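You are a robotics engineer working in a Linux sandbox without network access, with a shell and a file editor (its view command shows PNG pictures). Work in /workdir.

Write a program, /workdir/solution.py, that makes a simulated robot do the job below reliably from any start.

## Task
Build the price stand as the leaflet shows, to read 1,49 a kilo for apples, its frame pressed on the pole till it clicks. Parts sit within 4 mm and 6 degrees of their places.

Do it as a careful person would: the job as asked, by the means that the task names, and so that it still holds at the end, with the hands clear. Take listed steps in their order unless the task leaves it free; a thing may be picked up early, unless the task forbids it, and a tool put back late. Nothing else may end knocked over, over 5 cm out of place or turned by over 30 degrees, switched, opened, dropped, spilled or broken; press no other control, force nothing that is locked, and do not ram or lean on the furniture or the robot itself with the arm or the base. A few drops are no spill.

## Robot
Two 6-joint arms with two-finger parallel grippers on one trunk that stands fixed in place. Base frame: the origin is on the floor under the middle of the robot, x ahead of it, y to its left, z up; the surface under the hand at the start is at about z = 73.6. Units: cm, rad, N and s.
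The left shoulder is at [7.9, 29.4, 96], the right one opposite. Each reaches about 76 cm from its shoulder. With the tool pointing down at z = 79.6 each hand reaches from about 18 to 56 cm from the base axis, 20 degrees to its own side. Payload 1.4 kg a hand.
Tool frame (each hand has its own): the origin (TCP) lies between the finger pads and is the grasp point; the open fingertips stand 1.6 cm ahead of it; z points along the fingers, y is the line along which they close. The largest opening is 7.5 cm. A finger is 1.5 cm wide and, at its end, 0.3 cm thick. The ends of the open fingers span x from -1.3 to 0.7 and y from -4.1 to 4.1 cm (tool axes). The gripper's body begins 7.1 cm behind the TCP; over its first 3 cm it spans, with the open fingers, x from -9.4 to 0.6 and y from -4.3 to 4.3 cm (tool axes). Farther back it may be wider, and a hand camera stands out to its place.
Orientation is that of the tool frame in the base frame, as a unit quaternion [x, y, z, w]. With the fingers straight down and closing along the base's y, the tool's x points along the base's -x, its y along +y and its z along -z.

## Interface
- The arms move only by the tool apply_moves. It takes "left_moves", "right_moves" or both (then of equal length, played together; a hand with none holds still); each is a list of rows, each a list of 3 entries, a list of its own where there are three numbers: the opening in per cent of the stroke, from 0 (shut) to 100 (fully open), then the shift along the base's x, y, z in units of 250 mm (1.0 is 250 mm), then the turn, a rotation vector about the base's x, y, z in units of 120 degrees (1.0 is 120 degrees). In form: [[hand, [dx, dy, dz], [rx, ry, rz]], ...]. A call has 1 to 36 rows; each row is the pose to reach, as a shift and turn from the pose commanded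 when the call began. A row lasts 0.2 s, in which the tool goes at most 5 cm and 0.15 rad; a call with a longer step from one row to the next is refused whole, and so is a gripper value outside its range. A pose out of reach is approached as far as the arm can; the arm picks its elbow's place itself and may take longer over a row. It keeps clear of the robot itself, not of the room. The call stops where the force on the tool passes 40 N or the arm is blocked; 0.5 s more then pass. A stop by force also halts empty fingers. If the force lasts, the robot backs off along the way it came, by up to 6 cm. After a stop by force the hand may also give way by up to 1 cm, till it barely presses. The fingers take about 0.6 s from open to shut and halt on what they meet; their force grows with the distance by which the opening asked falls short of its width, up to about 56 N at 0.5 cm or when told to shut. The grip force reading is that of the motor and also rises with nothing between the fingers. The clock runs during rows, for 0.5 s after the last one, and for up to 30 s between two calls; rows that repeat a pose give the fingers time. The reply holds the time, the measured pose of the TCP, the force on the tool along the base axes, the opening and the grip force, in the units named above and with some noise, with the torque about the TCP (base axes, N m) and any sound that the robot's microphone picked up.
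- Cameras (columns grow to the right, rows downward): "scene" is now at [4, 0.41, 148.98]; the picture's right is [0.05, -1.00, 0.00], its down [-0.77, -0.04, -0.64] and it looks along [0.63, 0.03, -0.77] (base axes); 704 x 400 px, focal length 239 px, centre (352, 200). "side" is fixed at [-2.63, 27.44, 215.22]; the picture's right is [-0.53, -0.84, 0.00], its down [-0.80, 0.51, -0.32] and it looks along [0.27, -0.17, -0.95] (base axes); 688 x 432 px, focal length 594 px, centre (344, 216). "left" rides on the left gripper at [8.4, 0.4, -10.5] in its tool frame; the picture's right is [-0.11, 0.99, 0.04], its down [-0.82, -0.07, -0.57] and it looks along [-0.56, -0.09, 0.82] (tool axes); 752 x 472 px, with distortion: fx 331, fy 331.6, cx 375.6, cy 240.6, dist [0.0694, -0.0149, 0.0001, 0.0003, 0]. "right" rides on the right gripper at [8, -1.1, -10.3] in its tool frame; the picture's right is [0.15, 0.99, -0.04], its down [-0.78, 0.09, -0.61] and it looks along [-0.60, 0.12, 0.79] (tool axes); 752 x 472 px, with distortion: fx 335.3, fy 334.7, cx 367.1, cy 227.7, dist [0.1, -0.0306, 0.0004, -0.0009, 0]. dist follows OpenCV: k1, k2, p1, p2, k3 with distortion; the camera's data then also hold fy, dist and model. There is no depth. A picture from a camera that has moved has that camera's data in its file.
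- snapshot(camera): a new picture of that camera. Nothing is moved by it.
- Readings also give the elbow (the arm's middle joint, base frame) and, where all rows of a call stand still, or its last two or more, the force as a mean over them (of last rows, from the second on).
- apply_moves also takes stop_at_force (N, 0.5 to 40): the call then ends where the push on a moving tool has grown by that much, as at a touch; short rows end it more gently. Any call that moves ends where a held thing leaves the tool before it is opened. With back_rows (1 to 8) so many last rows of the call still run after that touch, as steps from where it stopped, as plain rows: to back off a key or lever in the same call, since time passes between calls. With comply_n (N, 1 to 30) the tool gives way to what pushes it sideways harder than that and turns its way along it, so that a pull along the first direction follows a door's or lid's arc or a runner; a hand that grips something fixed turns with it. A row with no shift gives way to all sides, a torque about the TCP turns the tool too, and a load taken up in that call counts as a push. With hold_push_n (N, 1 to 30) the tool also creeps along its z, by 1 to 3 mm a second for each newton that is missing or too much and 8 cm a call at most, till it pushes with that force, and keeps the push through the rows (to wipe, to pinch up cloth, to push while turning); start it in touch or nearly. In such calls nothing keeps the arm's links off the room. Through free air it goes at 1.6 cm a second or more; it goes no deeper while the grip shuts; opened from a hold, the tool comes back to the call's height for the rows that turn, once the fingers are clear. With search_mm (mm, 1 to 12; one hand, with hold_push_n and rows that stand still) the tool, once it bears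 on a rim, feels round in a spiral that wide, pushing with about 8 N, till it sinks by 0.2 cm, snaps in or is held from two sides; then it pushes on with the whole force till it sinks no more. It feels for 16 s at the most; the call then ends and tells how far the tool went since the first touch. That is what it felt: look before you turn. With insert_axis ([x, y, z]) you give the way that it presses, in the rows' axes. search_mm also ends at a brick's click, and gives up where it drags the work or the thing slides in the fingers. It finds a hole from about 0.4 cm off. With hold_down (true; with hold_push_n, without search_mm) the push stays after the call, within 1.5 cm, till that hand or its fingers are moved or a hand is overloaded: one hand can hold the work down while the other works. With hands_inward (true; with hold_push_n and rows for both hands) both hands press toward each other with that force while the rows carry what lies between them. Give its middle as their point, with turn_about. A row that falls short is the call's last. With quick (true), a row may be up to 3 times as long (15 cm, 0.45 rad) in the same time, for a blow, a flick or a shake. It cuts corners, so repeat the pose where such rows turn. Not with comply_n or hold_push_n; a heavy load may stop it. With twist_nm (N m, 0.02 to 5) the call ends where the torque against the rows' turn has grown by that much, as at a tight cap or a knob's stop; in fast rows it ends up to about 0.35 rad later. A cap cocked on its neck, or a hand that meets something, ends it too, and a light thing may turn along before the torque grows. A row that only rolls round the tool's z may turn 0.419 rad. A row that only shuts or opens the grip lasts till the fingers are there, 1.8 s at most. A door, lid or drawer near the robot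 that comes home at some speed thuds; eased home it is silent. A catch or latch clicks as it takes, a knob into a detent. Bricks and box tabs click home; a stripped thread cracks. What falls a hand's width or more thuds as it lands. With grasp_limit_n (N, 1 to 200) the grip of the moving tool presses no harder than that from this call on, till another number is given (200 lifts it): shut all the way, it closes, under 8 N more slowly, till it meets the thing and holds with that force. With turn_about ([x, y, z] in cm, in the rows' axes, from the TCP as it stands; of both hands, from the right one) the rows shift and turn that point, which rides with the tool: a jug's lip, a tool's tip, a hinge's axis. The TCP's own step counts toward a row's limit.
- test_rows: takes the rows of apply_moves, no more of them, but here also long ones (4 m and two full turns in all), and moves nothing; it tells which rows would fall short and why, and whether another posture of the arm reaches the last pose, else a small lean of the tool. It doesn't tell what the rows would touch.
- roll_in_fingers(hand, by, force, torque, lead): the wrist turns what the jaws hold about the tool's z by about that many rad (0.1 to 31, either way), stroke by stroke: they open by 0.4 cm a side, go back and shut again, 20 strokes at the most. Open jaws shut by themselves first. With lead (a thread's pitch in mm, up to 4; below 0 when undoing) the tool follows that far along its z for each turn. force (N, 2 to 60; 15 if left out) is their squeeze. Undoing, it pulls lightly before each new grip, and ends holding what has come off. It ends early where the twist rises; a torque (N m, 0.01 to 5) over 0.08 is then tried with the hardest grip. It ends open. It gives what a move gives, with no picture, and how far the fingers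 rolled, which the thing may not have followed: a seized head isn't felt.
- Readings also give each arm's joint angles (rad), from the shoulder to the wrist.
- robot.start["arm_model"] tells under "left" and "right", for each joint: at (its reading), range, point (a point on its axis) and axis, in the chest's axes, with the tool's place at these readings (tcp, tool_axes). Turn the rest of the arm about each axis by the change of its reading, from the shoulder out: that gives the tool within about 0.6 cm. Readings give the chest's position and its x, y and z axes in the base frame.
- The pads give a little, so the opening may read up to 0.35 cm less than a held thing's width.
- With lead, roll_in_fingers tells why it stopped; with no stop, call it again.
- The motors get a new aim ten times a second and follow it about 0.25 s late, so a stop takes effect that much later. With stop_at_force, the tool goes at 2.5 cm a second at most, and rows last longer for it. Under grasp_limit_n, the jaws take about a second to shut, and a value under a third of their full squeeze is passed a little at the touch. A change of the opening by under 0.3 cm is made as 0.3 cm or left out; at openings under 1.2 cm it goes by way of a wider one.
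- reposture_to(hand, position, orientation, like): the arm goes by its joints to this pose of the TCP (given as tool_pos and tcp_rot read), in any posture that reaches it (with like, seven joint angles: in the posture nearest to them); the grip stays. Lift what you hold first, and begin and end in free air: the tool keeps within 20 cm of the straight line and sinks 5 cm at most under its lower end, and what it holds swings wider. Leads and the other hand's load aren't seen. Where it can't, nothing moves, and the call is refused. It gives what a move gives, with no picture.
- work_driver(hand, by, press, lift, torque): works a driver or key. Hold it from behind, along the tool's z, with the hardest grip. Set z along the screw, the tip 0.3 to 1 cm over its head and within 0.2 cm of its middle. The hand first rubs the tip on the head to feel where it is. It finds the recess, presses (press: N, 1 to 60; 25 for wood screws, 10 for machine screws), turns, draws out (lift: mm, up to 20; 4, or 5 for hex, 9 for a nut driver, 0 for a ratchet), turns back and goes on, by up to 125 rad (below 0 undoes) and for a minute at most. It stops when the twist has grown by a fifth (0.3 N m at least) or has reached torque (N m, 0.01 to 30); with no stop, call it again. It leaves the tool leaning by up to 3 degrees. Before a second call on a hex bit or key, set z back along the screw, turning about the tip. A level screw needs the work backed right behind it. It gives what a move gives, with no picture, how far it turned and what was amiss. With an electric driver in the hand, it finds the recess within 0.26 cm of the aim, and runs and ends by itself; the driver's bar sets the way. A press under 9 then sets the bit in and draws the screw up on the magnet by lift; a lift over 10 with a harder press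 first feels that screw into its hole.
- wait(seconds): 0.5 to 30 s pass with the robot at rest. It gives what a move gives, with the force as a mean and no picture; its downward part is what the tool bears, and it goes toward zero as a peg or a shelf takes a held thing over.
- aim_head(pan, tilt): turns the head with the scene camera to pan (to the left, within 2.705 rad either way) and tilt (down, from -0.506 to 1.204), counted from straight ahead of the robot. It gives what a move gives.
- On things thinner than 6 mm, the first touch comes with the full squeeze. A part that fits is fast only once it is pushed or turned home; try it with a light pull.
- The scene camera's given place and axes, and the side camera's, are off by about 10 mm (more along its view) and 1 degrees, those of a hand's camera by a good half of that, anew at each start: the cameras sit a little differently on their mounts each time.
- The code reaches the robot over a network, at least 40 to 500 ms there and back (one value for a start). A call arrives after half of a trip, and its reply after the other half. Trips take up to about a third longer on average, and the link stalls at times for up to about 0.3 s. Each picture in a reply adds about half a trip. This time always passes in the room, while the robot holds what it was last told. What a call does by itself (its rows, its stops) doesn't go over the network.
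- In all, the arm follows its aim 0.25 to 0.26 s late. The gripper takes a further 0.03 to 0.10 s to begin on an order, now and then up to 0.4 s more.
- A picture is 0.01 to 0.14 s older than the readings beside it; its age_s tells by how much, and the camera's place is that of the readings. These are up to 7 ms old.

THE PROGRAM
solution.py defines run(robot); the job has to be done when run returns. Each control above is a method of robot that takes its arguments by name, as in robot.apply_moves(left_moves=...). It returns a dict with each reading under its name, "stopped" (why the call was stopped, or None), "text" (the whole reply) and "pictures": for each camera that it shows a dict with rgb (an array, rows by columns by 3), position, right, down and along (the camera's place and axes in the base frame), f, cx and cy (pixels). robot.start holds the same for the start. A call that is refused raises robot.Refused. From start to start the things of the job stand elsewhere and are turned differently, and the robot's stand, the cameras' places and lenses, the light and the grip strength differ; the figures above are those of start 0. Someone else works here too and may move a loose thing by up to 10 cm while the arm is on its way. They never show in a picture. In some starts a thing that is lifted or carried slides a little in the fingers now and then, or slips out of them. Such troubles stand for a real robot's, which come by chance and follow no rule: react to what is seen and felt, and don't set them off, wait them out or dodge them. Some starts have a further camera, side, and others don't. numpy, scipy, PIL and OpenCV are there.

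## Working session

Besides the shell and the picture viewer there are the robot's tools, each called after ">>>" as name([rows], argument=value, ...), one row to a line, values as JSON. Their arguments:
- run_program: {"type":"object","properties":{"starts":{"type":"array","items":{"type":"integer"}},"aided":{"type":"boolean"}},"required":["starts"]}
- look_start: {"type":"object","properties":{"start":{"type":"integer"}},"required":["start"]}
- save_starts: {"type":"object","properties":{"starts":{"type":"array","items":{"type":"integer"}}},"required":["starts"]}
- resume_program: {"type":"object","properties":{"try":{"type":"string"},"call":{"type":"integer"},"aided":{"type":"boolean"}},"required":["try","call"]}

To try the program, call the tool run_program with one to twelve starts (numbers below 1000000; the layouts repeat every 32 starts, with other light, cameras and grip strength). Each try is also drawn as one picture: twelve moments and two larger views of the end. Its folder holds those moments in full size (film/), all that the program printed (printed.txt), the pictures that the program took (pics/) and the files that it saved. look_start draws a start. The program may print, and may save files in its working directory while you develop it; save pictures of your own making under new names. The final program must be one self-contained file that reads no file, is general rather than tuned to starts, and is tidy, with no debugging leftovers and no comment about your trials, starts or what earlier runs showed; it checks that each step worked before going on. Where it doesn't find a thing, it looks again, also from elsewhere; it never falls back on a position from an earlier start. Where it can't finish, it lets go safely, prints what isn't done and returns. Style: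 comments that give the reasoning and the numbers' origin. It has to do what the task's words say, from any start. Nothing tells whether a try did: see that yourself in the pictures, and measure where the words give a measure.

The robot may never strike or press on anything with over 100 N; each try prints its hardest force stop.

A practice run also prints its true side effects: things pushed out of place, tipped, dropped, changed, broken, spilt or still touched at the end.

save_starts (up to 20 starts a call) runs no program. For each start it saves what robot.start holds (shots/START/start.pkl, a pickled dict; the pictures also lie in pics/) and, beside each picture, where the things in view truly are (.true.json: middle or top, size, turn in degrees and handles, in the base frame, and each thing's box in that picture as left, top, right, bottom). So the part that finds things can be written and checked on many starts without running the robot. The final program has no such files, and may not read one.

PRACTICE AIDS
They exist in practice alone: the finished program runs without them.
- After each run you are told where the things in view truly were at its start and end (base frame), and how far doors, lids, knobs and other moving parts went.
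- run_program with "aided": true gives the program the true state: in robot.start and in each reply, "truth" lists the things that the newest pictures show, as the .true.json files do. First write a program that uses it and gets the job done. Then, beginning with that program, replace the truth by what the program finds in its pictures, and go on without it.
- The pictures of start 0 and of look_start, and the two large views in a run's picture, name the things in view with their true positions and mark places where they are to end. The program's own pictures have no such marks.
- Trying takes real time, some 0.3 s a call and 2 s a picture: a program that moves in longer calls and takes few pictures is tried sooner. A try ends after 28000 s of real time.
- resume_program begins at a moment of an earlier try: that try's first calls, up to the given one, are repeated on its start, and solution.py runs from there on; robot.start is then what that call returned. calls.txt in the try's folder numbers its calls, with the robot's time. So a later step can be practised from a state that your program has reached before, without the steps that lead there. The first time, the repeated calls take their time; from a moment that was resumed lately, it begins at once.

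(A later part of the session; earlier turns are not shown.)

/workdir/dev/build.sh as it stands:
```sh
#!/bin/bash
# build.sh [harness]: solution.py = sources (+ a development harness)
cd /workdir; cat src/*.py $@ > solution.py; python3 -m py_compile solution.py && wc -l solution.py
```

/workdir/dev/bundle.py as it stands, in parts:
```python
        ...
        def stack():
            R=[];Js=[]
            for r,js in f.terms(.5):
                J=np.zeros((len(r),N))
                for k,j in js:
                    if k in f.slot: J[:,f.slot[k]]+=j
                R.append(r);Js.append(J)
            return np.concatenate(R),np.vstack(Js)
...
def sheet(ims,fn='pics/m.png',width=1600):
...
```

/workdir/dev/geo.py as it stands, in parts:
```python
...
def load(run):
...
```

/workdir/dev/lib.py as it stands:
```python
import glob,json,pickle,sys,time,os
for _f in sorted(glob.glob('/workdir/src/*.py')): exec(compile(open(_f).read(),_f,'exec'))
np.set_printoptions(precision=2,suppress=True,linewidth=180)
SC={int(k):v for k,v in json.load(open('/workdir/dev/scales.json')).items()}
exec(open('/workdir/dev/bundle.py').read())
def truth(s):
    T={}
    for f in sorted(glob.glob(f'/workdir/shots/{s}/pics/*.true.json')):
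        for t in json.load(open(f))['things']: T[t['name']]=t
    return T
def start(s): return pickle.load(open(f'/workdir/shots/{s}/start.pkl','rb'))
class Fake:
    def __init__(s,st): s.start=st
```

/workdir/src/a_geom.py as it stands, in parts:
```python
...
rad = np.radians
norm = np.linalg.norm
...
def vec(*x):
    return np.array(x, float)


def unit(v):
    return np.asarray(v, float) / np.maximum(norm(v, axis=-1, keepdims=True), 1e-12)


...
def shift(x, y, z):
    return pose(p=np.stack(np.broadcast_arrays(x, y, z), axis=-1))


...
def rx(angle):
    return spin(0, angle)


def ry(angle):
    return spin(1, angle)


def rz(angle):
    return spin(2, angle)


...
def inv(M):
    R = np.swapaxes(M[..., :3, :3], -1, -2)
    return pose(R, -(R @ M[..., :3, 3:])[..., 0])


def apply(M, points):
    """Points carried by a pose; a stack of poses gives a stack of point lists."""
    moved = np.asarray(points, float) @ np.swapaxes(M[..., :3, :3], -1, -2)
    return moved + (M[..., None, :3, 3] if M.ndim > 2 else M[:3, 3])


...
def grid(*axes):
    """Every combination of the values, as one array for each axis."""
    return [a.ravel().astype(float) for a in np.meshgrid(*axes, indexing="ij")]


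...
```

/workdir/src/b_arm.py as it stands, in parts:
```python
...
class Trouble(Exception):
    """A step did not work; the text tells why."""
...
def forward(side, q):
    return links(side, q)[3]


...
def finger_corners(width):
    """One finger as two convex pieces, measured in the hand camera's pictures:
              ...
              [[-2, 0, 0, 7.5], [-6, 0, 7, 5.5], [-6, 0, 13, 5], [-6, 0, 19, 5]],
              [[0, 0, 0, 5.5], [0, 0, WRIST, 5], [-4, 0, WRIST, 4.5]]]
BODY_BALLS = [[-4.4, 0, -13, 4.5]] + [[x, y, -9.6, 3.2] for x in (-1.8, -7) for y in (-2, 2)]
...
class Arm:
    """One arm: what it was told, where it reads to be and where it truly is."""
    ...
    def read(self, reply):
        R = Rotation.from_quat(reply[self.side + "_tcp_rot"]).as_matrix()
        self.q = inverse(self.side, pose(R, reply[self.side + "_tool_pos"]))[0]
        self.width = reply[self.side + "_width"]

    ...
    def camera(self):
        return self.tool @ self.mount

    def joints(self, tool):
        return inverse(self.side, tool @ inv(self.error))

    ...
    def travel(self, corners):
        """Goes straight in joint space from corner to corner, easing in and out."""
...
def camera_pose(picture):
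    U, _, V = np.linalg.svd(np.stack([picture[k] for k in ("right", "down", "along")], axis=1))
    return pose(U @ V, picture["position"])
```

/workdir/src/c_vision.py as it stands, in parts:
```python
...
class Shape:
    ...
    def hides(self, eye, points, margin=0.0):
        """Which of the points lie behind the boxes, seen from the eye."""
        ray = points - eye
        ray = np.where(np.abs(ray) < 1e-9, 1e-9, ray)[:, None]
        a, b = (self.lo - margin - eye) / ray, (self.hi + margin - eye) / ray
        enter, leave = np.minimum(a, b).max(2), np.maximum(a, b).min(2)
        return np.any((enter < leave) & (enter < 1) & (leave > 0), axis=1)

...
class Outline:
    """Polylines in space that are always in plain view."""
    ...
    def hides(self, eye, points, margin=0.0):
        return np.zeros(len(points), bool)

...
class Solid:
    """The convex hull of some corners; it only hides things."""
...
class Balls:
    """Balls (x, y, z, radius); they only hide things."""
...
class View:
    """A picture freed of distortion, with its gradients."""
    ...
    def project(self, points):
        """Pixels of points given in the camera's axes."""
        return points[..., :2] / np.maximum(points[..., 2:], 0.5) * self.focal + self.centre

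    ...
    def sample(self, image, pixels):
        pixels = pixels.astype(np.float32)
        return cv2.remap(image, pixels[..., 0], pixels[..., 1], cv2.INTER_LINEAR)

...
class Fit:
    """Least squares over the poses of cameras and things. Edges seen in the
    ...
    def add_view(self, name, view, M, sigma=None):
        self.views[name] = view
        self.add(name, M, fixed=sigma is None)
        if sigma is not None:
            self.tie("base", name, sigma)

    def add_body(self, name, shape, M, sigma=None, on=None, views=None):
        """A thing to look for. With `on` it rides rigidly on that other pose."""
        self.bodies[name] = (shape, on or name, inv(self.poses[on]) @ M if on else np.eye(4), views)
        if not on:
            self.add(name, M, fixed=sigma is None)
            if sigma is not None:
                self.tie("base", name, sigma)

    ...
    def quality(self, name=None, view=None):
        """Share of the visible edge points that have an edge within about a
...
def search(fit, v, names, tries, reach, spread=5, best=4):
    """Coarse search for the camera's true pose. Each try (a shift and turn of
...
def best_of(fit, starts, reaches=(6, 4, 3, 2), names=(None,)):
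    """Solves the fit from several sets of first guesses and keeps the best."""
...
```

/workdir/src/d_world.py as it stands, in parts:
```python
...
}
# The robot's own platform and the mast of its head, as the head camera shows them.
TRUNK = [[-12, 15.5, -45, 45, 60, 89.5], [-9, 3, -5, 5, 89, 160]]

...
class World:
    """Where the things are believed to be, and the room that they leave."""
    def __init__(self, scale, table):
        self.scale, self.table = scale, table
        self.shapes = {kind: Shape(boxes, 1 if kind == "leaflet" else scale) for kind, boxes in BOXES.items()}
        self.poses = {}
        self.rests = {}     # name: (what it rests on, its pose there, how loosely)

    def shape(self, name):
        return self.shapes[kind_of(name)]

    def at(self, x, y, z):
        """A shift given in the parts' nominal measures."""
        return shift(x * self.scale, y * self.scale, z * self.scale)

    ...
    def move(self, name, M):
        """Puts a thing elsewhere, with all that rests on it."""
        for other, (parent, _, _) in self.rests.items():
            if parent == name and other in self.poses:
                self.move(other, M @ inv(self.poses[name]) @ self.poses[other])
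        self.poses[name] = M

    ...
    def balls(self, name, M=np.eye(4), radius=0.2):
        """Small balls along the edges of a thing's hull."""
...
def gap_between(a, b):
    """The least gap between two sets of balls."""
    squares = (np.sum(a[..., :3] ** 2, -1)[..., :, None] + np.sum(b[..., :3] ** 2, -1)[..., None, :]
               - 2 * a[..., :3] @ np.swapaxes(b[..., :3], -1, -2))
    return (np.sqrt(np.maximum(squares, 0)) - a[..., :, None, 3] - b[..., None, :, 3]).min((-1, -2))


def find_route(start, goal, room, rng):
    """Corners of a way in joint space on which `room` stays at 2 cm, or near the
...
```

```bash
cd /workdir; cat > dev/an_probe.py <<'E'
exec(open('dev/lib.py').read())
import re
out,lm,rm=pickle.load(open('runs/011_start0/probe.pkl','rb'));st=start(0);L,R=Arm(Fake(st),'left'),Arm(Fake(st),'right')
hit=[];ok=[];why={}
for path,q,t in out:
    A=L.balls(path,7.5);Bb=R.balls(q,7.5);g=gap_between(A,Bb[None])
    m=re.search(r'\(row (\d+): ([^;]*);',t)
    if m:
        k=int(m[1])-1;why[m[2]]=why.get(m[2],0)+1
        if 'other' in m[2]:
            D=norm(A[k][:,None,:3]-Bb[None,:,:3],axis=2)-A[k][:,None,3]-Bb[None,:,3];i,j=np.unravel_index(D.argmin(),D.shape)
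            hit.append((round(g[k],1),round(g[k-1],1),int(i),int(j)))
        else: print(m[2],path[k])
    else: ok.append(round(g.min(),1))
print(why);print([tuple(map(float,h)) for h in sorted(hit)[::-1][:25]],np.percentile([h[0] for h in hit],[0,25,50,75]));print(np.array(sorted(ok)))
E
python3 dev/an_probe.py
```

```text
joint 4, 6 at its end (1 is at the shoulder) [-0.67  0.5   1.22  1.43 -0.02  1.73]
{'the arm would meet the other arm': 88, 'joint 4, 6 at its end (1 is at the shoulder)': 1}
[(1.7, 2.7, 8.0, 47.0), (1.6, 3.3, 13.0, 41.0), (0.8, 1.7, 53.0, 8.0), (0.6, 1.5, 13.0, 8.0), (0.5, 1.7, 13.0, 41.0), (0.3, 2.2, 8.0, 53.0), (0.1, 1.8, 7.0, 8.0), (0.1, 1.5, 13.0, 8.0), (-0.1, 1.7, 6.0, 8.0), (-0.2, 1.1, 8.0, 8.0), (-0.2, 0.8, 48.0, 8.0), (-0.2, 0.1, 31.0, 38.0), (-0.3, 1.2, 10.0, 8.0), (-0.3, 1.2, 7.0, 8.0), (-0.4, 1.2, 8.0, 50.0), (-0.4, 1.2, 7.0, 8.0), (-0.5, 1.2, 14.0, 8.0), (-0.5, 0.9, 10.0, 8.0), (-0.6, 0.4, 35.0, 12.0), (-0.6, -0.3, 8.0, 53.0), (-0.8, 1.0, 7.0, 8.0), (-0.8, 0.9, 8.0, 8.0), (-1.2, 0.6, 7.0, 8.0), (-1.3, 0.3, 8.0, 50.0), (-1.3, 0.0, 7.0, 8.0)] [-5.  -2.5 -1.7 -1.1]
[-4.6 -4.1 -4.  -3.5 -3.1 -2.4 -2.2 -2.2 -1.8 -1.6 -1.4 -1.  -0.7 -0.6 -0.6 -0.6 -0.4 -0.3 -0.3 -0.2  0.   0.1  0.1  0.2  0.8  1.   1.4  2.   2.3  4.2  6.6]
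```

View /workdir/runs/011_start0/pics/004_scene.png

```text
The path /workdir/runs/011_start0/pics/004_scene.png does not exist. Please provide a valid path.
```

```bash
cd /workdir; ls runs/011_start0/pics; cat > dev/top.py <<'E'
exec(open('dev/lib.py').read())
ims=[]
for s in map(int,sys.argv[1:]):
    st=start(s);p=st['pictures']['scene'];v=View(p);C=camera_pose(p)
    X,Y=np.meshgrid(np.arange(100,14,-.3),np.arange(62,-50,-.3),indexing='ij')
    ims.append(v.sample(v.rgb,v.project(apply(inv(C),np.stack([X,Y,0*X+74.5],-1)))))
sheet(ims,width=1900)
E
python3 dev/top.py 1 2 3 4 5 6 7 8 9 10 11 12 13 14 15 16 17 18 19 20 21 22 23 24 26
```

```text
000_left.json
000_left.png
000_right.json
000_right.png
000_scene.json
000_scene.png
000_side.json
000_side.png
005_scene.json
005_scene.png
```

View /workdir/pics/m.png

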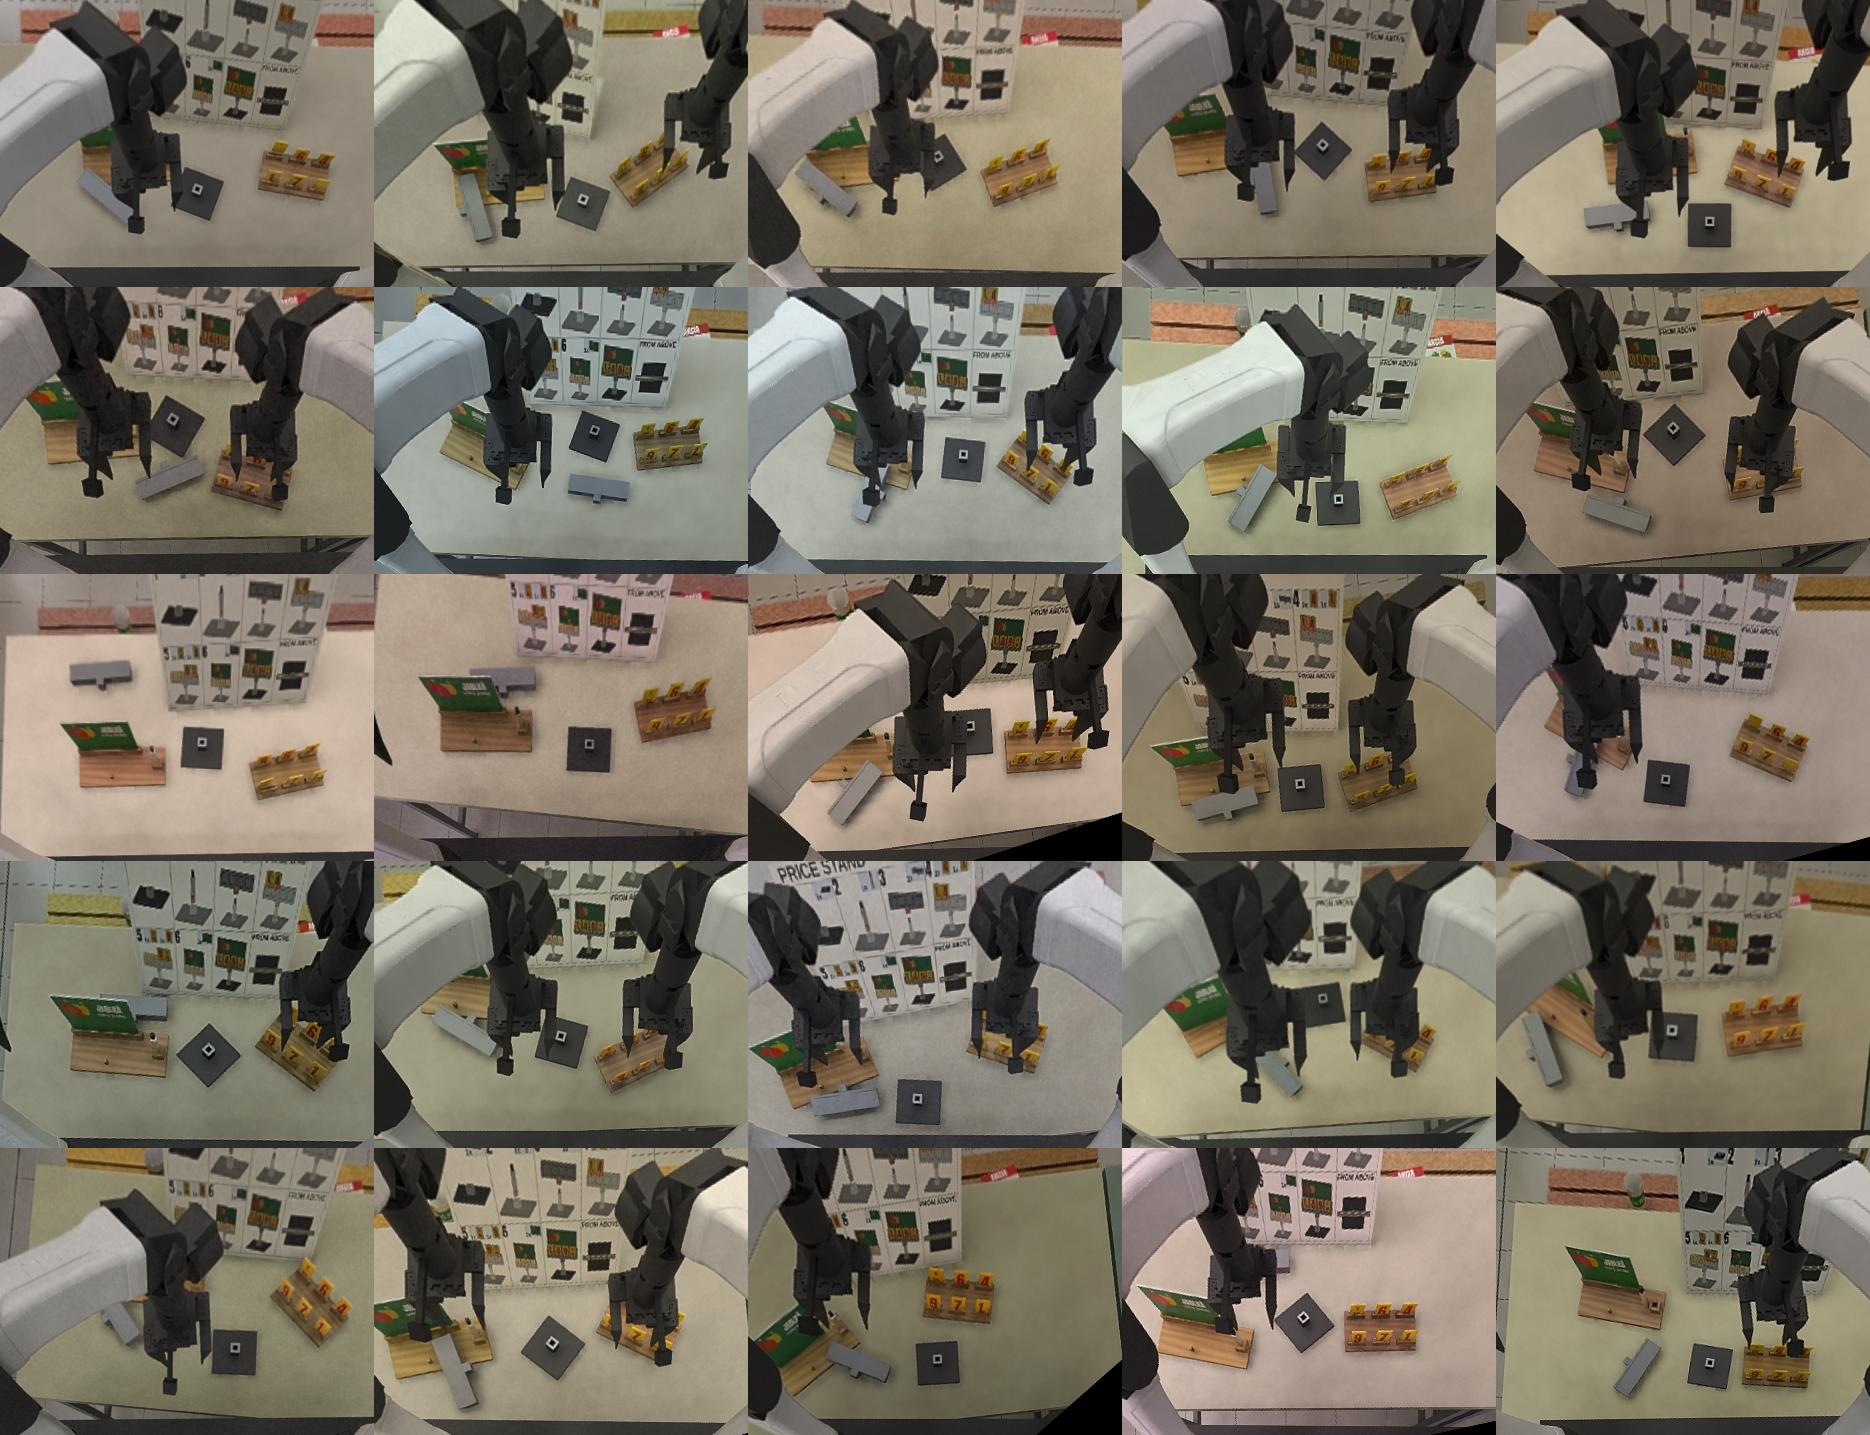

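```bash
cd /workdir; sed -i 's/\[-4, 0, WRIST, 4.5\]/[-4.3, 0, WRIST, 5.2]/' src/b_arm.py
python3 - <<'E'
s=open('/workdir/src/d_world.py').read()
s=s.replace('''# The robot's own platform and the mast of its head, as the head camera shows them.
TRUNK = [[-12, 15.5, -45, 45, 60, 89.5], [-9, 3, -5, 5, 89, 160]]''','''# The robot's own platform, the mast of its head and the feet of its arms.
TRUNK = [[-12, 15.5, -45, 45, 60, 89.5], [-9, 3, -5, 5, 89, 160], [2, 10, 26, 34, 89, 97], [2, 10, -34, -26, 89, 97]]''')
s=s.replace("self.rests = {}     # name: (what it rests on, its pose there, how loosely)","self.rests = {}     # name: (what it rests on, how loosely, its seat there if it has one)")
open('/workdir/src/d_world.py','w').write(s)
E
cat > src/e_rig.py <<'E'
# ------------------------------------------------------- moving and looking
# How loosely a thing rests: standard deviations of three shifts and three turns.

ON_TABLE = (0.4, 0.4, 0.03, 0.003, 0.003, 0.03)
STANDING = (0.15, 0.15, 0.02, 0.04, 0.02, 0.04)
LYING = (0.4, 0.4, 0.4, 0.05, 0.05, 0.05)
# Between the pads, in the tool's axes: a part can only slide and turn along them.
GRIPPED = (0.3, 0.04, 0.3, 0.012, 0.06, 0.012)
# The finger's outline that faces the hand camera: x, thickness behind the pad, z.
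FINGER_LINE = np.array([[0.92, 1.99, -5.08], [0.76, 0.62, -1.4], [0.55, 0.26, 1.53], [0.55, 0, 1.53],
                        [-0.53, 0, 1.57], [-1.8, 0, 0.15], [-4.14, 0, -3.5]])
HAND_BODY = Solid(np.transpose(grid([-9.4, 0.8], [-6.2, 6.2], [-10, -6.6])))
# Swung outward, the arms hide nothing of the table from the head.
PARKED = {"left": vec(0.85, 0, 1.6, 1.2, 0, 0), "right": vec(-0.85, 0, 1.6, 1.2, 0, 0)}


class Rig:
    """Both arms, the cameras and what they have found out about the things."""

    def __init__(self, robot):
        self.robot = robot
        self.left, self.right = self.arms = Arm(robot, "left"), Arm(robot, "right")
        self.rng = np.random.default_rng(0)
        self.world = None

    def other(self, arm):
        return self.right if arm is self.left else self.left

    def view(self, camera):
        return View(self.robot.snapshot(camera=camera)["pictures"][camera])

    def place(self, name):
        """A thing's pose; a held one goes with its hand."""
        for arm in self.arms:
            if arm.held:
                self.world.move(arm.held, arm.tool @ arm.in_hand)
        return self.world.poses.get(name)

    def room(self, arm, q, width=None, load=None, without=(), alone=False):
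        """The least gap round the arm at these joint angles. A load is a name
        and its pose in the tool; `alone` leaves the other arm out."""
        name, in_hand = load or (arm.held, arm.in_hand)
        self.place(name)
        balls = arm.balls(q, arm.width if width is None else width, self.world.balls(name, in_hand) if name else ())
        gap = self.world.room(balls, without=(name, arm.held, *without))
        gap = np.minimum(gap, gap_between(balls[..., :2, :], balls[..., 9:, :]) + 1)
        if not alone:
            other = self.other(arm)
            gap = np.minimum(gap, gap_between(balls, other.balls(other.q, other.width)))
        return gap

    def ease(self, arm, tools, **options):
        """For each tool pose the lesser of slack and room; it can be taken if over 0."""
        q, ease = arm.joints(tools)
        near = ease > -0.3
        if near.any():
            ease[near] = np.minimum(ease[near], self.room(arm, q[near], **options))
        return ease

    def go(self, arm, goal):
        """Takes an arm to joint angles on a free way; the other steps aside if need be."""
        route = find_route(arm.q, goal, lambda q: self.room(arm, q), self.rng)
        other = self.other(arm)
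        if (route is None or self.room(arm, goal) < min(1.5, self.room(arm, goal, alone=True))) \
                and np.abs(other.q - PARKED[other.side]).max() > 0.2:
            self.park(other)
            route = find_route(arm.q, goal, lambda q: self.room(arm, q), self.rng)
        if route is None:
            raise Trouble(f"no free way for the {arm.side} arm")
        arm.travel(route)

    def park(self, arm):
        if np.abs(arm.q - PARKED[arm.side]).max() > 0.2:
            route = find_route(arm.q, PARKED[arm.side], lambda q: self.room(arm, q), self.rng)
            if route is None:
                raise Trouble(f"no free way back for the {arm.side} arm")
            arm.travel(route)

    def hiders(self, arm, own):
        """The arm's parts as (shape, pose, margin), for its own camera or another."""
        fingers = [Solid(piece * [1, s, 1]) for piece in finger_corners(arm.width) for s in (1, -1)]
        parts = [(finger, arm.tool, 0.07 if own else 0.25) for finger in fingers] + [(HAND_BODY, arm.tool, 0.2)]
        return parts if own else parts + [(Balls(arm.balls(arm.q, arm.width)[:16]), np.eye(4), 0.3)]

    def viewpoint(self, arm, points, merit, distances=(20, 25), without=()):
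        """Joint angles from which the hand's camera sees the points. `merit`
        rates the directions from the points to the camera."""
        middle = np.mean(points, axis=0)
        azimuth, elevation, distance = grid(np.arange(24) * np.pi / 12, rad([8, 20, 32, 45, 60, 75]), distances)
        eyes = shift(*middle) @ rz(azimuth) @ ry(-elevation) @ shift(distance, 0, 0) @ ry(-np.pi / 2)
        # The fingers fill one half of the picture, so aim 14 degrees off its middle.
        tools = eyes[:, None] @ rz(np.arange(12) * np.pi / 6) @ rx(-0.25) @ inv(arm.mount)
        q, slack = arm.joints(tools)
        self.place(None)
        hiders = self.hiders(self.other(arm), False) + [
            (self.world.shape(n), M, 0) for n, M in self.world.poses.items() if n not in without]
        score = np.full(slack.shape, -np.inf)
        for i in np.flatnonzero(slack.max(1) > 1):
            eye = eyes[i, :3, 3]
            hidden = np.any([s.hides(apply(inv(M), eye), apply(inv(M), points), m) for s, M, m in hiders], axis=0)
            score[i] = merit(unit(eye - middle)) - 2 * hidden.mean() - 0.01 * distance[i]
        score = np.where(slack > 1, score - 0.05 * norm(q - arm.q, axis=-1), -np.inf).ravel()
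        order = np.argsort(-score)[:np.isfinite(score).sum()]
        for first in range(0, len(order), 100):
            some = q.reshape(-1, 6)[order[first:first + 100]]
            free = self.room(arm, some) > 3
            if free.any():
                return some[np.argmax(free)]
        return None

    def calibrate(self, arm, view):
        """The camera's given place in the hand is about 0.5 cm off. Its own
        fingers show the true one, which is what grasping needs."""
        fit = Fit()
        fit.add_view("camera", view, arm.mount, (0.4, 0.4, 0.7, 0.01, 0.01, 0.01))
        line = FINGER_LINE + [0, arm.width / 2, 0]
        fit.add_body("fingers", Outline([line, line * [1, -1, 1]]), np.eye(4))
        starts = [{"camera": shift(x, y, z) @ arm.mount} for z in (-1.2, 0, 1.2)
                  for x, y in ((0, 0), (0.5, 0), (-0.5, 0), (0, 0.5), (0, -0.5))]
        best_of(fit, starts, (16, 8, 4, 2))
        return fit.quality()[0], fit.poses["camera"]


E
cat > dev/truthworld.py <<'E'
def truth_world(T,s):
    w=World(s,T['price stand foot']['foot_top_z'][0]);tp=lambda t:shift(*t['centre'][:2],t['foot_top_z'][0])@rz(rad(t['yaw']))
    for k,n in(('price stand foot','foot'),('square pole','pole'),('apple card','card'),('parts board','board'),('tile rack','rack')):
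        if k in T: w.poses[n]=tp(T[k])
    for k,t in T.items():
        if k.endswith(' tile'): w.poses['tile '+k.split()[-2]]=tp(t)
    if 'price frame' in T:
        t=T['price frame'];w.poses['frame']=shift(*t['centre'])@rz(rad(t['yaw']))@rx(np.pi/2)@w.at(0,0,-3.7)
    return w
E
cat > dev/x_data.py <<'E'
import pickle
def run(robot):
    g=Rig(robot);out=dict(start=robot.start)
    for a in g.arms: a.travel([PARKED[a.side]])
    r=robot.aim_head(pan=.1,tilt=.95);r=robot.snapshot(camera='scene');out['head']=r
    T={t['name']:t for t in robot.start['truth']+r['truth']};out['truth']=T
    w=g.world=truth_world(T,T['price stand foot']['size'][0]/13)
    for a,n,d in((g.right,'rack',(25,29)),(g.left,'board',(30,34))):
        M=w.poses[n];want=unit(M[:3,:3]@[0,-1,1])
        q=g.viewpoint(a,apply(M,[[x,y,4.5] for x in(-7,7) for y in(-5,3)]),lambda u:3*u@want,d,without=list(w.poses))
        if q is None: print('no view',n);continue
        g.go(a,q);out[a.side]=dict(pic=robot.snapshot(camera=a.side)['pictures'][a.side],q=a.q,width=a.width)
    out['start']={k:v for k,v in robot.start.items()};out['start']['pictures']={k:v for k,v in robot.start['pictures'].items() if k in('left','right')}
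    pickle.dump(out,open('data.pkl','wb'))
E
dev/build.sh dev/truthworld.py dev/x_data.py; python3 - <<'E'
exec(open('dev/lib.py').read());exec(open('dev/truthworld.py').read())
for s in (0,9,21,23):
    g=Rig(Fake(start(s)));w=g.world=truth_world(truth(s),SC[s])
    for a in g.arms: a.q=PARKED[a.side]
    for a,n,d in((g.right,'rack',(25,29)),(g.left,'board',(30,34))):
        t=time.time();M=w.poses[n];want=unit(M[:3,:3]@[0,-1,1])
        q=g.viewpoint(a,apply(M,[[x,y,4.5] for x in(-7,7) for y in(-5,3)]),lambda u:3*u@want,d,without=list(w.poses));t1=time.time()
        r=find_route(a.q,q,lambda q:g.room(a,q),g.rng);print(s,n,q,forward(a.side,q)[:3,3],len(r),round(t1-t,2),round(time.time()-t1,2),g.room(a,q),g.room(a,a.q))
E
```

```text
988 solution.py
0 rack [ 0.    0.11  2.14  0.54 -0.26  0.39] [ 37.84 -23.92  88.61] 1 0.05 0.01 6.923829797512155 7.0
0 board [ 0.65 -0.16  2.22  0.79  0.39  0.02] [29.24 39.77 92.57] 1 0.04 0.01 5.684280043079648 7.0
9 rack [-0.35  0.    2.23  0.73 -0.35 -0.05] [ 31.09 -33.35  88.56] 1 0.05 0.01 5.7667412595151415 7.0
9 board [-0.51  0.02  1.96  0.87 -0.36 -0.8 ] [34.84 17.14 94.21] 1 0.04 0.01 6.996408555250255 7.0
21 rack [0.13 0.46 1.58 0.96 0.29 1.  ] [ 45.11 -26.13  89.42] 1 0.05 0.01 6.278602249870033 7.0
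21 board [-0.25  0.45  1.44  0.81  0.06 -0.14] [49.   17.23 94.21] 1 0.03 0.01 6.23497149190238 7.0
23 rack [0.52 0.58 1.52 0.61 0.   1.11] [46.6  -2.28 88.46] 1 0.03 0.01 5.6473339921913155 7.0
23 board [-0.05 -0.03  2.09  0.91 -0.39 -0.44] [32.07 33.37 92.41] 1 0.04 0.01 6.993896175415927 7.0
```

>>> run_program(starts=[96,97,98,99,100,101,102,103,104,105,106,107], aided=true)

```text
start 96: the program ran to its end; ended at 19 s after 8 calls; force stops 0; side effects: none; picture: runs/012_start96/film.png
truly, at the start (base frame, cm): price stand foot middle [42.3, 10.0, 75.1], turned -28.0 degrees; square pole middle [40.8, 26.0, 78.7], turned -90.0 degrees; figure one tile middle [43.0, -27.5, 77.4], turned -76.0 degrees; figure four tile middle [50.2, -25.8, 77.4], turned -76.0 degrees; figure nine tile middle [39.7, -14.1, 77.4], turned -76.0 degrees; kilo tile middle [48.1, -11.6, 77.4], turned -85.0 degrees; apple card middle [44.3, 40.0, 80.6], turned -87.0 degrees; price frame middle [35.9, 45.5, 75.6], turned -48.0 degrees; figure seven tile middle [41.3, -20.8, 77.4], turned -76.0 degrees; figure six tile middle [48.6, -19.0, 77.4], turned -76.0 degrees; tile rack middle [45.0, -19.9, 74.9], turned -76.0 degrees; parts board middle [40.2, 36.9, 75.2], turned -87.0 degrees; leaflet middle [66.5, 15.3, 86.9], turned -84.0 degrees
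truly, at the end (base frame, cm): price stand foot middle [42.3, 10.0, 75.1], turned -28.0 degrees; square pole middle [40.8, 26.0, 78.7], turned -90.0 degrees; figure one tile middle [43.0, -27.5, 77.4], turned -76.0 degrees; figure four tile middle [50.2, -25.8, 77.4], turned -76.0 degrees; figure nine tile middle [39.7, -14.1, 77.4], turned -76.0 degrees; kilo tile middle [48.1, -11.6, 77.4], turned -85.0 degrees; apple card middle [44.3, 40.0, 80.6], turned -87.0 degrees; price frame middle [35.9, 45.5, 75.6], turned -48.0 degrees; figure seven tile middle [41.3, -20.8, 77.4], turned -76.0 degrees; figure six tile middle [48.6, -19.0, 77.4], turned -76.0 degrees; tile rack middle [45.0, -19.9, 74.9], turned -76.0 degrees; parts board middle [40.2, 36.9, 75.2], turned -87.0 degrees

start 97: the program ran to its end; ended at 18 s after 8 calls; force stops 0; side effects: none; picture: runs/012_start97/film.png
truly, at the start (base frame, cm): price stand foot middle [41.2, -0.3, 75.6], turned -21.0 degrees; square pole middle [50.9, 9.6, 79.3], turned -167.0 degrees; figure one tile middle [44.2, -22.6, 77.9], turned -99.0 degrees; figure four tile middle [49.5, -37.9, 77.9], turned -99.0 degrees; figure nine tile middle [52.8, -24.6, 77.9], turned 79.0 degrees; kilo tile middle [41.9, -36.7, 77.9], turned 81.0 degrees; apple card middle [54.3, 24.1, 81.2], turned -86.0 degrees; price frame middle [40.2, 25.8, 75.8], turned -130.0 degrees; figure seven tile middle [43.1, -29.6, 77.9], turned -99.0 degrees; parts board middle [50.1, 20.8, 75.7], turned -86.0 degrees; tile rack middle [46.9, -30.2, 75.4], turned -99.0 degrees; figure six tile middle [50.7, -30.9, 77.9], turned -99.0 degrees
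truly, at the end (base frame, cm): price stand foot middle [41.2, -0.3, 75.6], turned -21.0 degrees; square pole middle [50.9, 9.6, 79.3], turned -167.0 degrees; figure one tile middle [44.2, -22.6, 77.9], turned -99.0 degrees; figure four tile middle [49.5, -37.9, 77.9], turned -99.0 degrees; figure nine tile middle [52.8, -24.6, 77.9], turned 79.0 degrees; kilo tile middle [41.9, -36.7, 77.9], turned 81.0 degrees; apple card middle [54.3, 24.1, 81.2], turned -86.0 degrees; price frame middle [40.2, 25.8, 75.8], turned -130.0 degrees; figure seven tile middle [43.1, -29.6, 77.9], turned -99.0 degrees; figure six tile middle [50.7, -30.9, 77.9], turned -99.0 degrees; tile rack middle [46.9, -30.2, 75.4], turned -99.0 degrees; parts board middle [50.1, 20.8, 75.7], turned -86.0 degrees; leaflet middle [72.5, -7.7, 87.3], turned -95.0 degrees

start 98: the program ran to its end; ended at 21 s after 8 calls; force stops 0; side effects: none; picture: runs/012_start98/film.png
truly, at the start (base frame, cm): price stand foot middle [39.6, 0.3, 74.8], turned 159.0 degrees; square pole middle [46.9, 14.8, 78.5], turned 0.0 degrees; figure one tile middle [50.6, -28.0, 77.1], turned -54.0 degrees; figure four tile middle [57.1, -23.2, 77.1], turned -54.0 degrees; figure nine tile middle [42.1, -16.2, 77.1], turned -54.0 degrees; kilo tile middle [48.6, -11.5, 77.1], turned -54.0 degrees; apple card middle [49.5, 29.5, 80.5], turned -85.0 degrees; price frame middle [37.5, 33.6, 75.1], turned 15.0 degrees; figure seven tile middle [46.3, -22.1, 77.1], turned -54.0 degrees; figure six tile middle [52.9, -17.4, 77.1], turned -54.0 degrees; tile rack middle [49.5, -19.8, 74.6], turned -54.0 degrees; parts board middle [45.9, 26.1, 74.9], turned -85.0 degrees; leaflet middle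 [73.7, 16.5, 86.4], turned -103.0 degrees
truly, at the end (base frame, cm): price stand foot middle [39.6, 0.3, 74.8], turned 159.0 degrees; square pole middle [46.9, 14.8, 78.5], turned 0.0 degrees; figure one tile middle [50.6, -28.0, 77.1], turned -54.0 degrees; figure four tile middle [57.1, -23.2, 77.1], turned -54.0 degrees; figure nine tile middle [42.1, -16.2, 77.1], turned -54.0 degrees; kilo tile middle [48.6, -11.5, 77.1], turned -54.0 degrees; apple card middle [49.5, 29.5, 80.5], turned -85.0 degrees; price frame middle [37.5, 33.6, 75.1], turned 15.0 degrees; figure seven tile middle [46.3, -22.1, 77.1], turned -54.0 degrees; figure six tile middle [52.9, -17.4, 77.1], turned -54.0 degrees; tile rack middle [49.5, -19.8, 74.6], turned -54.0 degrees; parts board middle [45.9, 26.1, 74.9], turned -85.0 degrees; leaflet middle [73.7, 16.5, 86.4], turned -103.0 degrees

start 99: the program ran to its end; ended at 19 s after 8 calls; force stops 0; side effects: none; picture: runs/012_start99/film.png
truly, at the start (base frame, cm): price stand foot middle [52.3, 3.5, 75.7], turned -58.0 degrees; square pole middle [52.4, 18.4, 79.4], turned -83.0 degrees; figure one tile middle [46.9, -29.2, 78.0], turned -69.0 degrees; figure four tile middle [54.4, -26.4, 78.0], turned -69.0 degrees; figure nine tile middle [41.9, -15.8, 78.0], turned -69.0 degrees; kilo tile middle [49.3, -13.1, 78.0], turned -69.0 degrees; apple card middle [55.0, 33.0, 81.3], turned -83.0 degrees; price frame middle [42.4, 37.0, 76.1], turned 51.0 degrees; figure seven tile middle [44.4, -22.5, 78.0], turned -69.0 degrees; figure six tile middle [51.9, -19.7, 78.0], turned -69.0 degrees; tile rack middle [48.0, -21.2, 75.5], turned -69.0 degrees; parts board middle [51.0, 29.5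, 75.8], turned -83.0 degrees
truly, at the end (base frame, cm): price stand foot middle [52.3, 3.5, 75.7], turned -58.0 degrees; square pole middle [52.4, 18.4, 79.4], turned -83.0 degrees; figure one tile middle [46.9, -29.2, 78.0], turned -69.0 degrees; figure four tile middle [54.4, -26.4, 78.0], turned -69.0 degrees; figure nine tile middle [41.9, -15.8, 78.0], turned -69.0 degrees; kilo tile middle [49.3, -13.1, 78.0], turned -69.0 degrees; apple card middle [55.0, 33.0, 81.3], turned -83.0 degrees; price frame middle [42.4, 37.0, 76.1], turned 51.0 degrees; figure seven tile middle [44.4, -22.5, 78.0], turned -69.0 degrees; figure six tile middle [51.9, -19.7, 78.0], turned -69.0 degrees; tile rack middle [48.0, -21.2, 75.5], turned -69.0 degrees; parts board middle [51.0, 29.5, 75.8], turned -83.0 degrees

start 100: the program ran to its end; ended at 20 s after 8 calls; force stops 0; side effects: none; picture: runs/012_start100/film.png
truly, at the start (base frame, cm): price stand foot middle [53.0, 1.5, 76.1], turned 47.0 degrees; square pole middle [54.1, 24.1, 79.6], turned 15.0 degrees; figure one tile middle [42.4, -28.5, 78.3], turned -82.0 degrees; figure four tile middle [49.8, -27.5, 78.3], turned -82.0 degrees; figure nine tile middle [40.6, -15.0, 78.3], turned -82.0 degrees; kilo tile middle [47.8, -14.0, 78.3], turned -82.0 degrees; apple card middle [57.1, 36.0, 81.4], turned -81.0 degrees; price frame middle [43.4, 19.5, 76.2], turned 9.0 degrees; figure seven tile middle [41.5, -21.8, 78.3], turned -82.0 degrees; figure six tile middle [48.7, -20.8, 78.3], turned -82.0 degrees; tile rack middle [45.1, -21.3, 75.9], turned -82.0 degrees; parts board middle [53.4, 32.5, 76.2], turned -81.0 degrees
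truly, at the end (base frame, cm): price stand foot middle [53.0, 1.5, 76.1], turned 47.0 degrees; square pole middle [54.1, 24.1, 79.6], turned 15.0 degrees; figure one tile middle [42.4, -28.5, 78.3], turned -82.0 degrees; figure four tile middle [49.8, -27.5, 78.3], turned -82.0 degrees; figure nine tile middle [40.6, -15.0, 78.3], turned -82.0 degrees; kilo tile middle [47.8, -14.0, 78.3], turned -82.0 degrees; apple card middle [57.1, 36.0, 81.4], turned -81.0 degrees; price frame middle [43.4, 19.5, 76.2], turned 9.0 degrees; figure seven tile middle [41.5, -21.8, 78.3], turned -82.0 degrees; figure six tile middle [48.7, -20.8, 78.3], turned -82.0 degrees; tile rack middle [45.1, -21.3, 75.9], turned -82.0 degrees; parts board middle [53.4, 32.5, 76.2], turned -81.0 degrees

start 101: the program ran to its end; ended at 22 s after 8 calls; force stops 0; side effects: none; picture: runs/012_start101/film.png
truly, at the start (base frame, cm): price stand foot middle [33.0, -2.8, 74.9], turned -1.0 degrees; square pole middle [54.5, 3.4, 78.6], turned -83.0 degrees; figure one tile middle [40.8, -24.6, 77.2], turned -111.0 degrees; figure four tile middle [48.2, -27.4, 77.2], turned -111.0 degrees; figure nine tile middle [45.9, -11.2, 77.2], turned -111.0 degrees; kilo tile middle [53.3, -14.0, 77.2], turned -111.0 degrees; apple card middle [57.3, 18.0, 80.6], turned -83.0 degrees; price frame middle [35.3, 24.3, 74.4], turned 96.0 degrees; figure seven tile middle [43.3, -17.9, 77.2], turned -111.0 degrees; figure six tile middle [50.8, -20.7, 77.2], turned -111.0 degrees; tile rack middle [47.2, -19.3, 74.7], turned -111.0 degrees; parts board middle [53.2, 14.6, 75.0], turned -83.0 degrees; leaflet middle [72.8, 1.2, 86.6], turned -94.0 degrees
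truly, at the end (base frame, cm): price stand foot middle [33.0, -2.8, 74.9], turned -1.0 degrees; square pole middle [54.5, 3.4, 78.6], turned -83.0 degrees; figure one tile middle [40.8, -24.6, 77.2], turned -111.0 degrees; figure four tile middle [48.2, -27.4, 77.2], turned -111.0 degrees; figure nine tile middle [45.9, -11.2, 77.2], turned -111.0 degrees; kilo tile middle [53.3, -14.0, 77.2], turned -111.0 degrees; apple card middle [57.3, 18.0, 80.6], turned -83.0 degrees; price frame middle [35.3, 24.3, 74.4], turned 96.0 degrees; figure seven tile middle [43.3, -17.9, 77.2], turned -111.0 degrees; figure six tile middle [50.8, -20.7, 77.2], turned -111.0 degrees; tile rack middle [47.2, -19.3, 74.7], turned -111.0 degrees; parts board middle [53.2, 14.6, 75.0], turned -83.0 degrees; leaflet middle [72.8, 1.2, 86.6], turned -94.0 degrees

start 102: the program ran to its end; ended at 20 s after 8 calls; force stops 0; side effects: none; picture: runs/012_start102/film.png
truly, at the start (base frame, cm): price stand foot middle [57.3, 9.1, 74.8], turned 59.0 degrees; square pole middle [53.9, 24.1, 78.7], turned -1.0 degrees; figure one tile middle [34.9, -20.4, 77.2], turned -106.0 degrees; figure four tile middle [42.7, -22.6, 77.2], turned -106.0 degrees; figure nine tile middle [38.7, -5.6, 77.2], turned -106.0 degrees; kilo tile middle [47.2, -8.0, 77.2], turned -106.0 degrees; apple card middle [58.3, 37.1, 80.7], turned -85.0 degrees; price frame middle [42.3, 10.8, 74.2], turned -68.0 degrees; figure seven tile middle [36.7, -13.0, 77.2], turned -106.0 degrees; tile rack middle [40.9, -14.2, 74.6], turned -106.0 degrees; figure six tile middle [45.1, -15.4, 77.2], turned -106.0 degrees; parts board middle [53.8, 33.5, 74.9], turned -85.0 degrees
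truly, at the end (base frame, cm): price stand foot middle [57.3, 9.1, 74.8], turned 59.0 degrees; square pole middle [53.9, 24.1, 78.7], turned -1.0 degrees; figure one tile middle [34.9, -20.4, 77.2], turned -106.0 degrees; figure four tile middle [42.7, -22.6, 77.2], turned -106.0 degrees; figure nine tile middle [38.7, -5.6, 77.2], turned -106.0 degrees; kilo tile middle [47.2, -8.0, 77.2], turned -106.0 degrees; apple card middle [58.3, 37.1, 80.7], turned -85.0 degrees; price frame middle [42.3, 10.8, 74.2], turned -68.0 degrees; figure seven tile middle [36.7, -13.0, 77.2], turned -106.0 degrees; figure six tile middle [45.1, -15.4, 77.2], turned -106.0 degrees; tile rack middle [40.9, -14.2, 74.6], turned -106.0 degrees; parts board middle [53.8, 33.5, 74.9], turned -85.0 degrees

start 103: the program ran to its end; ended at 19 s after 8 calls; force stops 0; side effects: none; picture: runs/012_start103/film.png
truly, at the start (base frame, cm): price stand foot middle [56.3, -3.2, 74.9], turned 160.0 degrees; square pole middle [45.7, 19.9, 78.3], turned -124.0 degrees; figure one tile middle [50.1, -32.7, 77.0], turned -84.0 degrees; figure four tile middle [57.5, -31.7, 77.0], turned -83.0 degrees; figure nine tile middle [48.5, -19.2, 77.0], turned -83.0 degrees; kilo tile middle [55.7, -18.3, 77.0], turned -83.0 degrees; apple card middle [55.4, 30.2, 80.2], turned -116.0 degrees; price frame middle [39.4, -4.4, 74.4], turned 82.0 degrees; figure seven tile middle [49.4, -25.9, 77.0], turned -83.0 degrees; parts board middle [50.4, 29.5, 74.9], turned -116.0 degrees; tile rack middle [53.0, -25.5, 74.7], turned -83.0 degrees; figure six tile middle [56.6, -25.0, 77.0], turned -83.0 degrees
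truly, at the end (base frame, cm): price stand foot middle [56.3, -3.2, 74.9], turned 160.0 degrees; square pole middle [45.7, 19.9, 78.3], turned -124.0 degrees; figure one tile middle [50.1, -32.7, 77.0], turned -84.0 degrees; figure four tile middle [57.5, -31.7, 77.0], turned -83.0 degrees; figure nine tile middle [48.5, -19.2, 77.0], turned -83.0 degrees; kilo tile middle [55.7, -18.3, 77.0], turned -83.0 degrees; apple card middle [55.4, 30.2, 80.2], turned -116.0 degrees; price frame middle [39.4, -4.4, 74.4], turned 82.0 degrees; figure seven tile middle [49.4, -25.9, 77.0], turned -83.0 degrees; figure six tile middle [56.6, -25.0, 77.0], turned -83.0 degrees; tile rack middle [53.0, -25.5, 74.7], turned -83.0 degrees; parts board middle [50.4, 29.5, 74.9], turned -116.0 degrees; leaflet middle [75.4, -3.9, 86.6], turned -91.0 degrees

start 104: the program ran to its end; ended at 22 s after 8 calls; force stops 0; side effects: none; picture: runs/012_start104/film.png
truly, at the start (base frame, cm): price stand foot middle [48.5, -1.5, 76.2], turned -6.0 degrees; square pole middle [45.2, 15.5, 79.6], turned -23.0 degrees; figure one tile middle [38.8, -25.9, 78.4], turned -126.0 degrees; figure four tile middle [44.6, -30.0, 78.4], turned -126.0 degrees; figure nine tile middle [46.6, -15.1, 78.4], turned -126.0 degrees; kilo tile middle [52.4, -19.2, 78.4], turned -126.0 degrees; apple card middle [53.1, 26.9, 81.4], turned -107.0 degrees; price frame middle [37.9, 24.5, 76.4], turned 157.0 degrees; parts board middle [48.3, 25.5, 76.3], turned -107.0 degrees; figure seven tile middle [42.7, -20.5, 78.4], turned -126.0 degrees; figure six tile middle [48.5, -24.6, 78.4], turned -126.0 degrees; tile rack middle [45.6, -22.5, 76.0], turned -126.0 degrees
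truly, at the end (base frame, cm): price stand foot middle [48.5, -1.5, 76.2], turned -6.0 degrees; square pole middle [45.2, 15.5, 79.6], turned -23.0 degrees; figure one tile middle [38.8, -25.9, 78.4], turned -126.0 degrees; figure four tile middle [44.6, -30.0, 78.4], turned -126.0 degrees; figure nine tile middle [46.6, -15.1, 78.4], turned -126.0 degrees; kilo tile middle [52.4, -19.2, 78.4], turned -126.0 degrees; apple card middle [53.1, 26.9, 81.4], turned -107.0 degrees; price frame middle [37.9, 24.5, 76.4], turned 157.0 degrees; figure seven tile middle [42.7, -20.5, 78.4], turned -126.0 degrees; tile rack middle [45.6, -22.5, 76.0], turned -126.0 degrees; figure six tile middle [48.5, -24.6, 78.4], turned -126.0 degrees; parts board middle [48.3, 25.5, 76.3], turned -107.0 degrees; leaflet middle [70.7, 6.9, 88.0], turned -90.0 degrees

start 105: the program ran to its end; ended at 20 s after 8 calls; force stops 0; side effects: none; picture: runs/012_start105/film.png
truly, at the start (base frame, cm): price stand foot middle [34.2, -5.5, 75.6], turned 93.0 degrees; square pole middle [47.0, 8.9, 79.3], turned 15.0 degrees; figure one tile middle [37.5, -37.9, 77.9], turned -69.0 degrees; figure four tile middle [44.7, -35.2, 77.9], turned -69.0 degrees; figure nine tile middle [32.5, -24.5, 77.9], turned -69.0 degrees; kilo tile middle [39.7, -21.8, 77.9], turned -69.0 degrees; apple card middle [48.4, 23.7, 81.2], turned -78.0 degrees; price frame middle [35.2, 20.2, 75.8], turned -32.0 degrees; figure seven tile middle [35.0, -31.2, 77.9], turned -69.0 degrees; figure six tile middle [42.2, -28.5, 77.9], turned -69.0 degrees; tile rack middle [38.6, -29.8, 75.4], turned -69.0 degrees; parts board middle [44.7, 19.9, 75.7], turned -78.0 degrees; leaflet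 middle [68.4, -5.6, 87.3], turned -91.0 degrees
truly, at the end (base frame, cm): price stand foot middle [34.2, -5.5, 75.6], turned 93.0 degrees; square pole middle [47.0, 8.9, 79.3], turned 15.0 degrees; figure one tile middle [37.5, -37.9, 77.9], turned -69.0 degrees; figure four tile middle [44.7, -35.2, 77.9], turned -69.0 degrees; figure nine tile middle [32.5, -24.5, 77.9], turned -69.0 degrees; kilo tile middle [39.7, -21.8, 77.9], turned -69.0 degrees; apple card middle [48.4, 23.7, 81.2], turned -78.0 degrees; price frame middle [35.2, 20.2, 75.8], turned -32.0 degrees; figure seven tile middle [35.0, -31.2, 77.9], turned -69.0 degrees; figure six tile middle [42.2, -28.5, 77.9], turned -69.0 degrees; tile rack middle [38.6, -29.8, 75.4], turned -69.0 degrees; parts board middle [44.7, 19.9, 75.7], turned -78.0 degrees; leaflet middle [68.4, -5.6, 87.3], turned -91.0 degrees

start 106: the program ran to its end; ended at 18 s after 8 calls; force stops 0; side effects: none; picture: runs/012_start106/film.png
truly, at the start (base frame, cm): price stand foot middle [58.2, 8.3, 76.2], turned 134.0 degrees; square pole middle [47.2, 24.1, 80.1], turned -110.0 degrees; figure one tile middle [43.9, -26.1, 78.6], turned -79.0 degrees; figure four tile middle [51.8, -24.6, 78.6], turned -79.0 degrees; figure nine tile middle [41.1, -11.5, 78.6], turned -79.0 degrees; kilo tile middle [49.3, -9.9, 78.6], turned -79.0 degrees; apple card middle [55.3, 37.4, 82.1], turned -104.0 degrees; price frame middle [34.9, 24.9, 75.7], turned -108.0 degrees; parts board middle [50.0, 35.5, 76.3], turned -104.0 degrees; figure seven tile middle [42.5, -18.8, 78.6], turned -79.0 degrees; tile rack middle [46.5, -18.0, 76.0], turned -79.0 degrees; figure six tile middle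 [50.7, -17.2, 78.6], turned -79.0 degrees
truly, at the end (base frame, cm): price stand foot middle [58.2, 8.3, 76.2], turned 134.0 degrees; square pole middle [47.2, 24.1, 80.1], turned -110.0 degrees; figure one tile middle [43.9, -26.1, 78.6], turned -79.0 degrees; figure four tile middle [51.8, -24.6, 78.6], turned -79.0 degrees; figure nine tile middle [41.1, -11.5, 78.6], turned -79.0 degrees; kilo tile middle [49.3, -9.9, 78.6], turned -79.0 degrees; apple card middle [55.3, 37.4, 82.1], turned -104.0 degrees; price frame middle [34.9, 24.9, 75.7], turned -108.0 degrees; figure seven tile middle [42.5, -18.8, 78.6], turned -79.0 degrees; tile rack middle [46.5, -18.0, 76.0], turned -79.0 degrees; figure six tile middle [50.7, -17.2, 78.6], turned -79.0 degrees; parts board middle [50.0, 35.5, 76.3], turned -104.0 degrees; leaflet middle [78.6, 21.4, 87.8], turned -85.0 degrees

start 107: the program ran to its end; ended at 19 s after 8 calls; force stops 0; side effects: none; picture: runs/012_start107/film.png
truly, at the start (base frame, cm): price stand foot middle [51.1, 1.1, 75.6], turned 175.0 degrees; square pole middle [45.7, 14.6, 79.2], turned -81.0 degrees; figure one tile middle [40.0, -31.7, 77.9], turned -78.0 degrees; figure four tile middle [47.6, -30.1, 77.9], turned -78.0 degrees; figure nine tile middle [44.7, -16.5, 77.9], turned -78.0 degrees; kilo tile middle [38.1, -16.8, 77.9], turned -72.0 degrees; apple card middle [49.9, 28.4, 81.1], turned -89.0 degrees; price frame middle [73.9, 31.8, 75.2], turned 93.0 degrees; figure seven tile middle [38.6, -24.9, 77.9], turned -78.0 degrees; figure six tile middle [46.2, -23.3, 77.9], turned -78.0 degrees; tile rack middle [42.5, -24.0, 75.5], turned -78.0 degrees; parts board middle [45.6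, 25.5, 75.7], turned -89.0 degrees; leaflet middle [73.4, -9.3, 87.4], turned -88.0 degrees
truly, at the end (base frame, cm): price stand foot middle [51.1, 1.1, 75.6], turned 175.0 degrees; square pole middle [45.7, 14.6, 79.2], turned -81.0 degrees; figure one tile middle [40.0, -31.7, 77.9], turned -78.0 degrees; figure four tile middle [47.6, -30.1, 77.9], turned -78.0 degrees; figure nine tile middle [44.7, -16.5, 77.9], turned -78.0 degrees; kilo tile middle [38.1, -16.8, 77.9], turned -72.0 degrees; apple card middle [49.9, 28.4, 81.1], turned -89.0 degrees; price frame middle [73.9, 31.8, 75.2], turned 93.0 degrees; figure seven tile middle [38.6, -24.9, 77.9], turned -78.0 degrees; figure six tile middle [46.2, -23.3, 77.9], turned -78.0 degrees; tile rack middle [42.5, -24.0, 75.5], turned -78.0 degrees; parts board middle [45.6, 25.5, 75.7], turned -89.0 degrees; leaflet middle [73.4, -9.3, 87.4], turned -88.0 degrees
```

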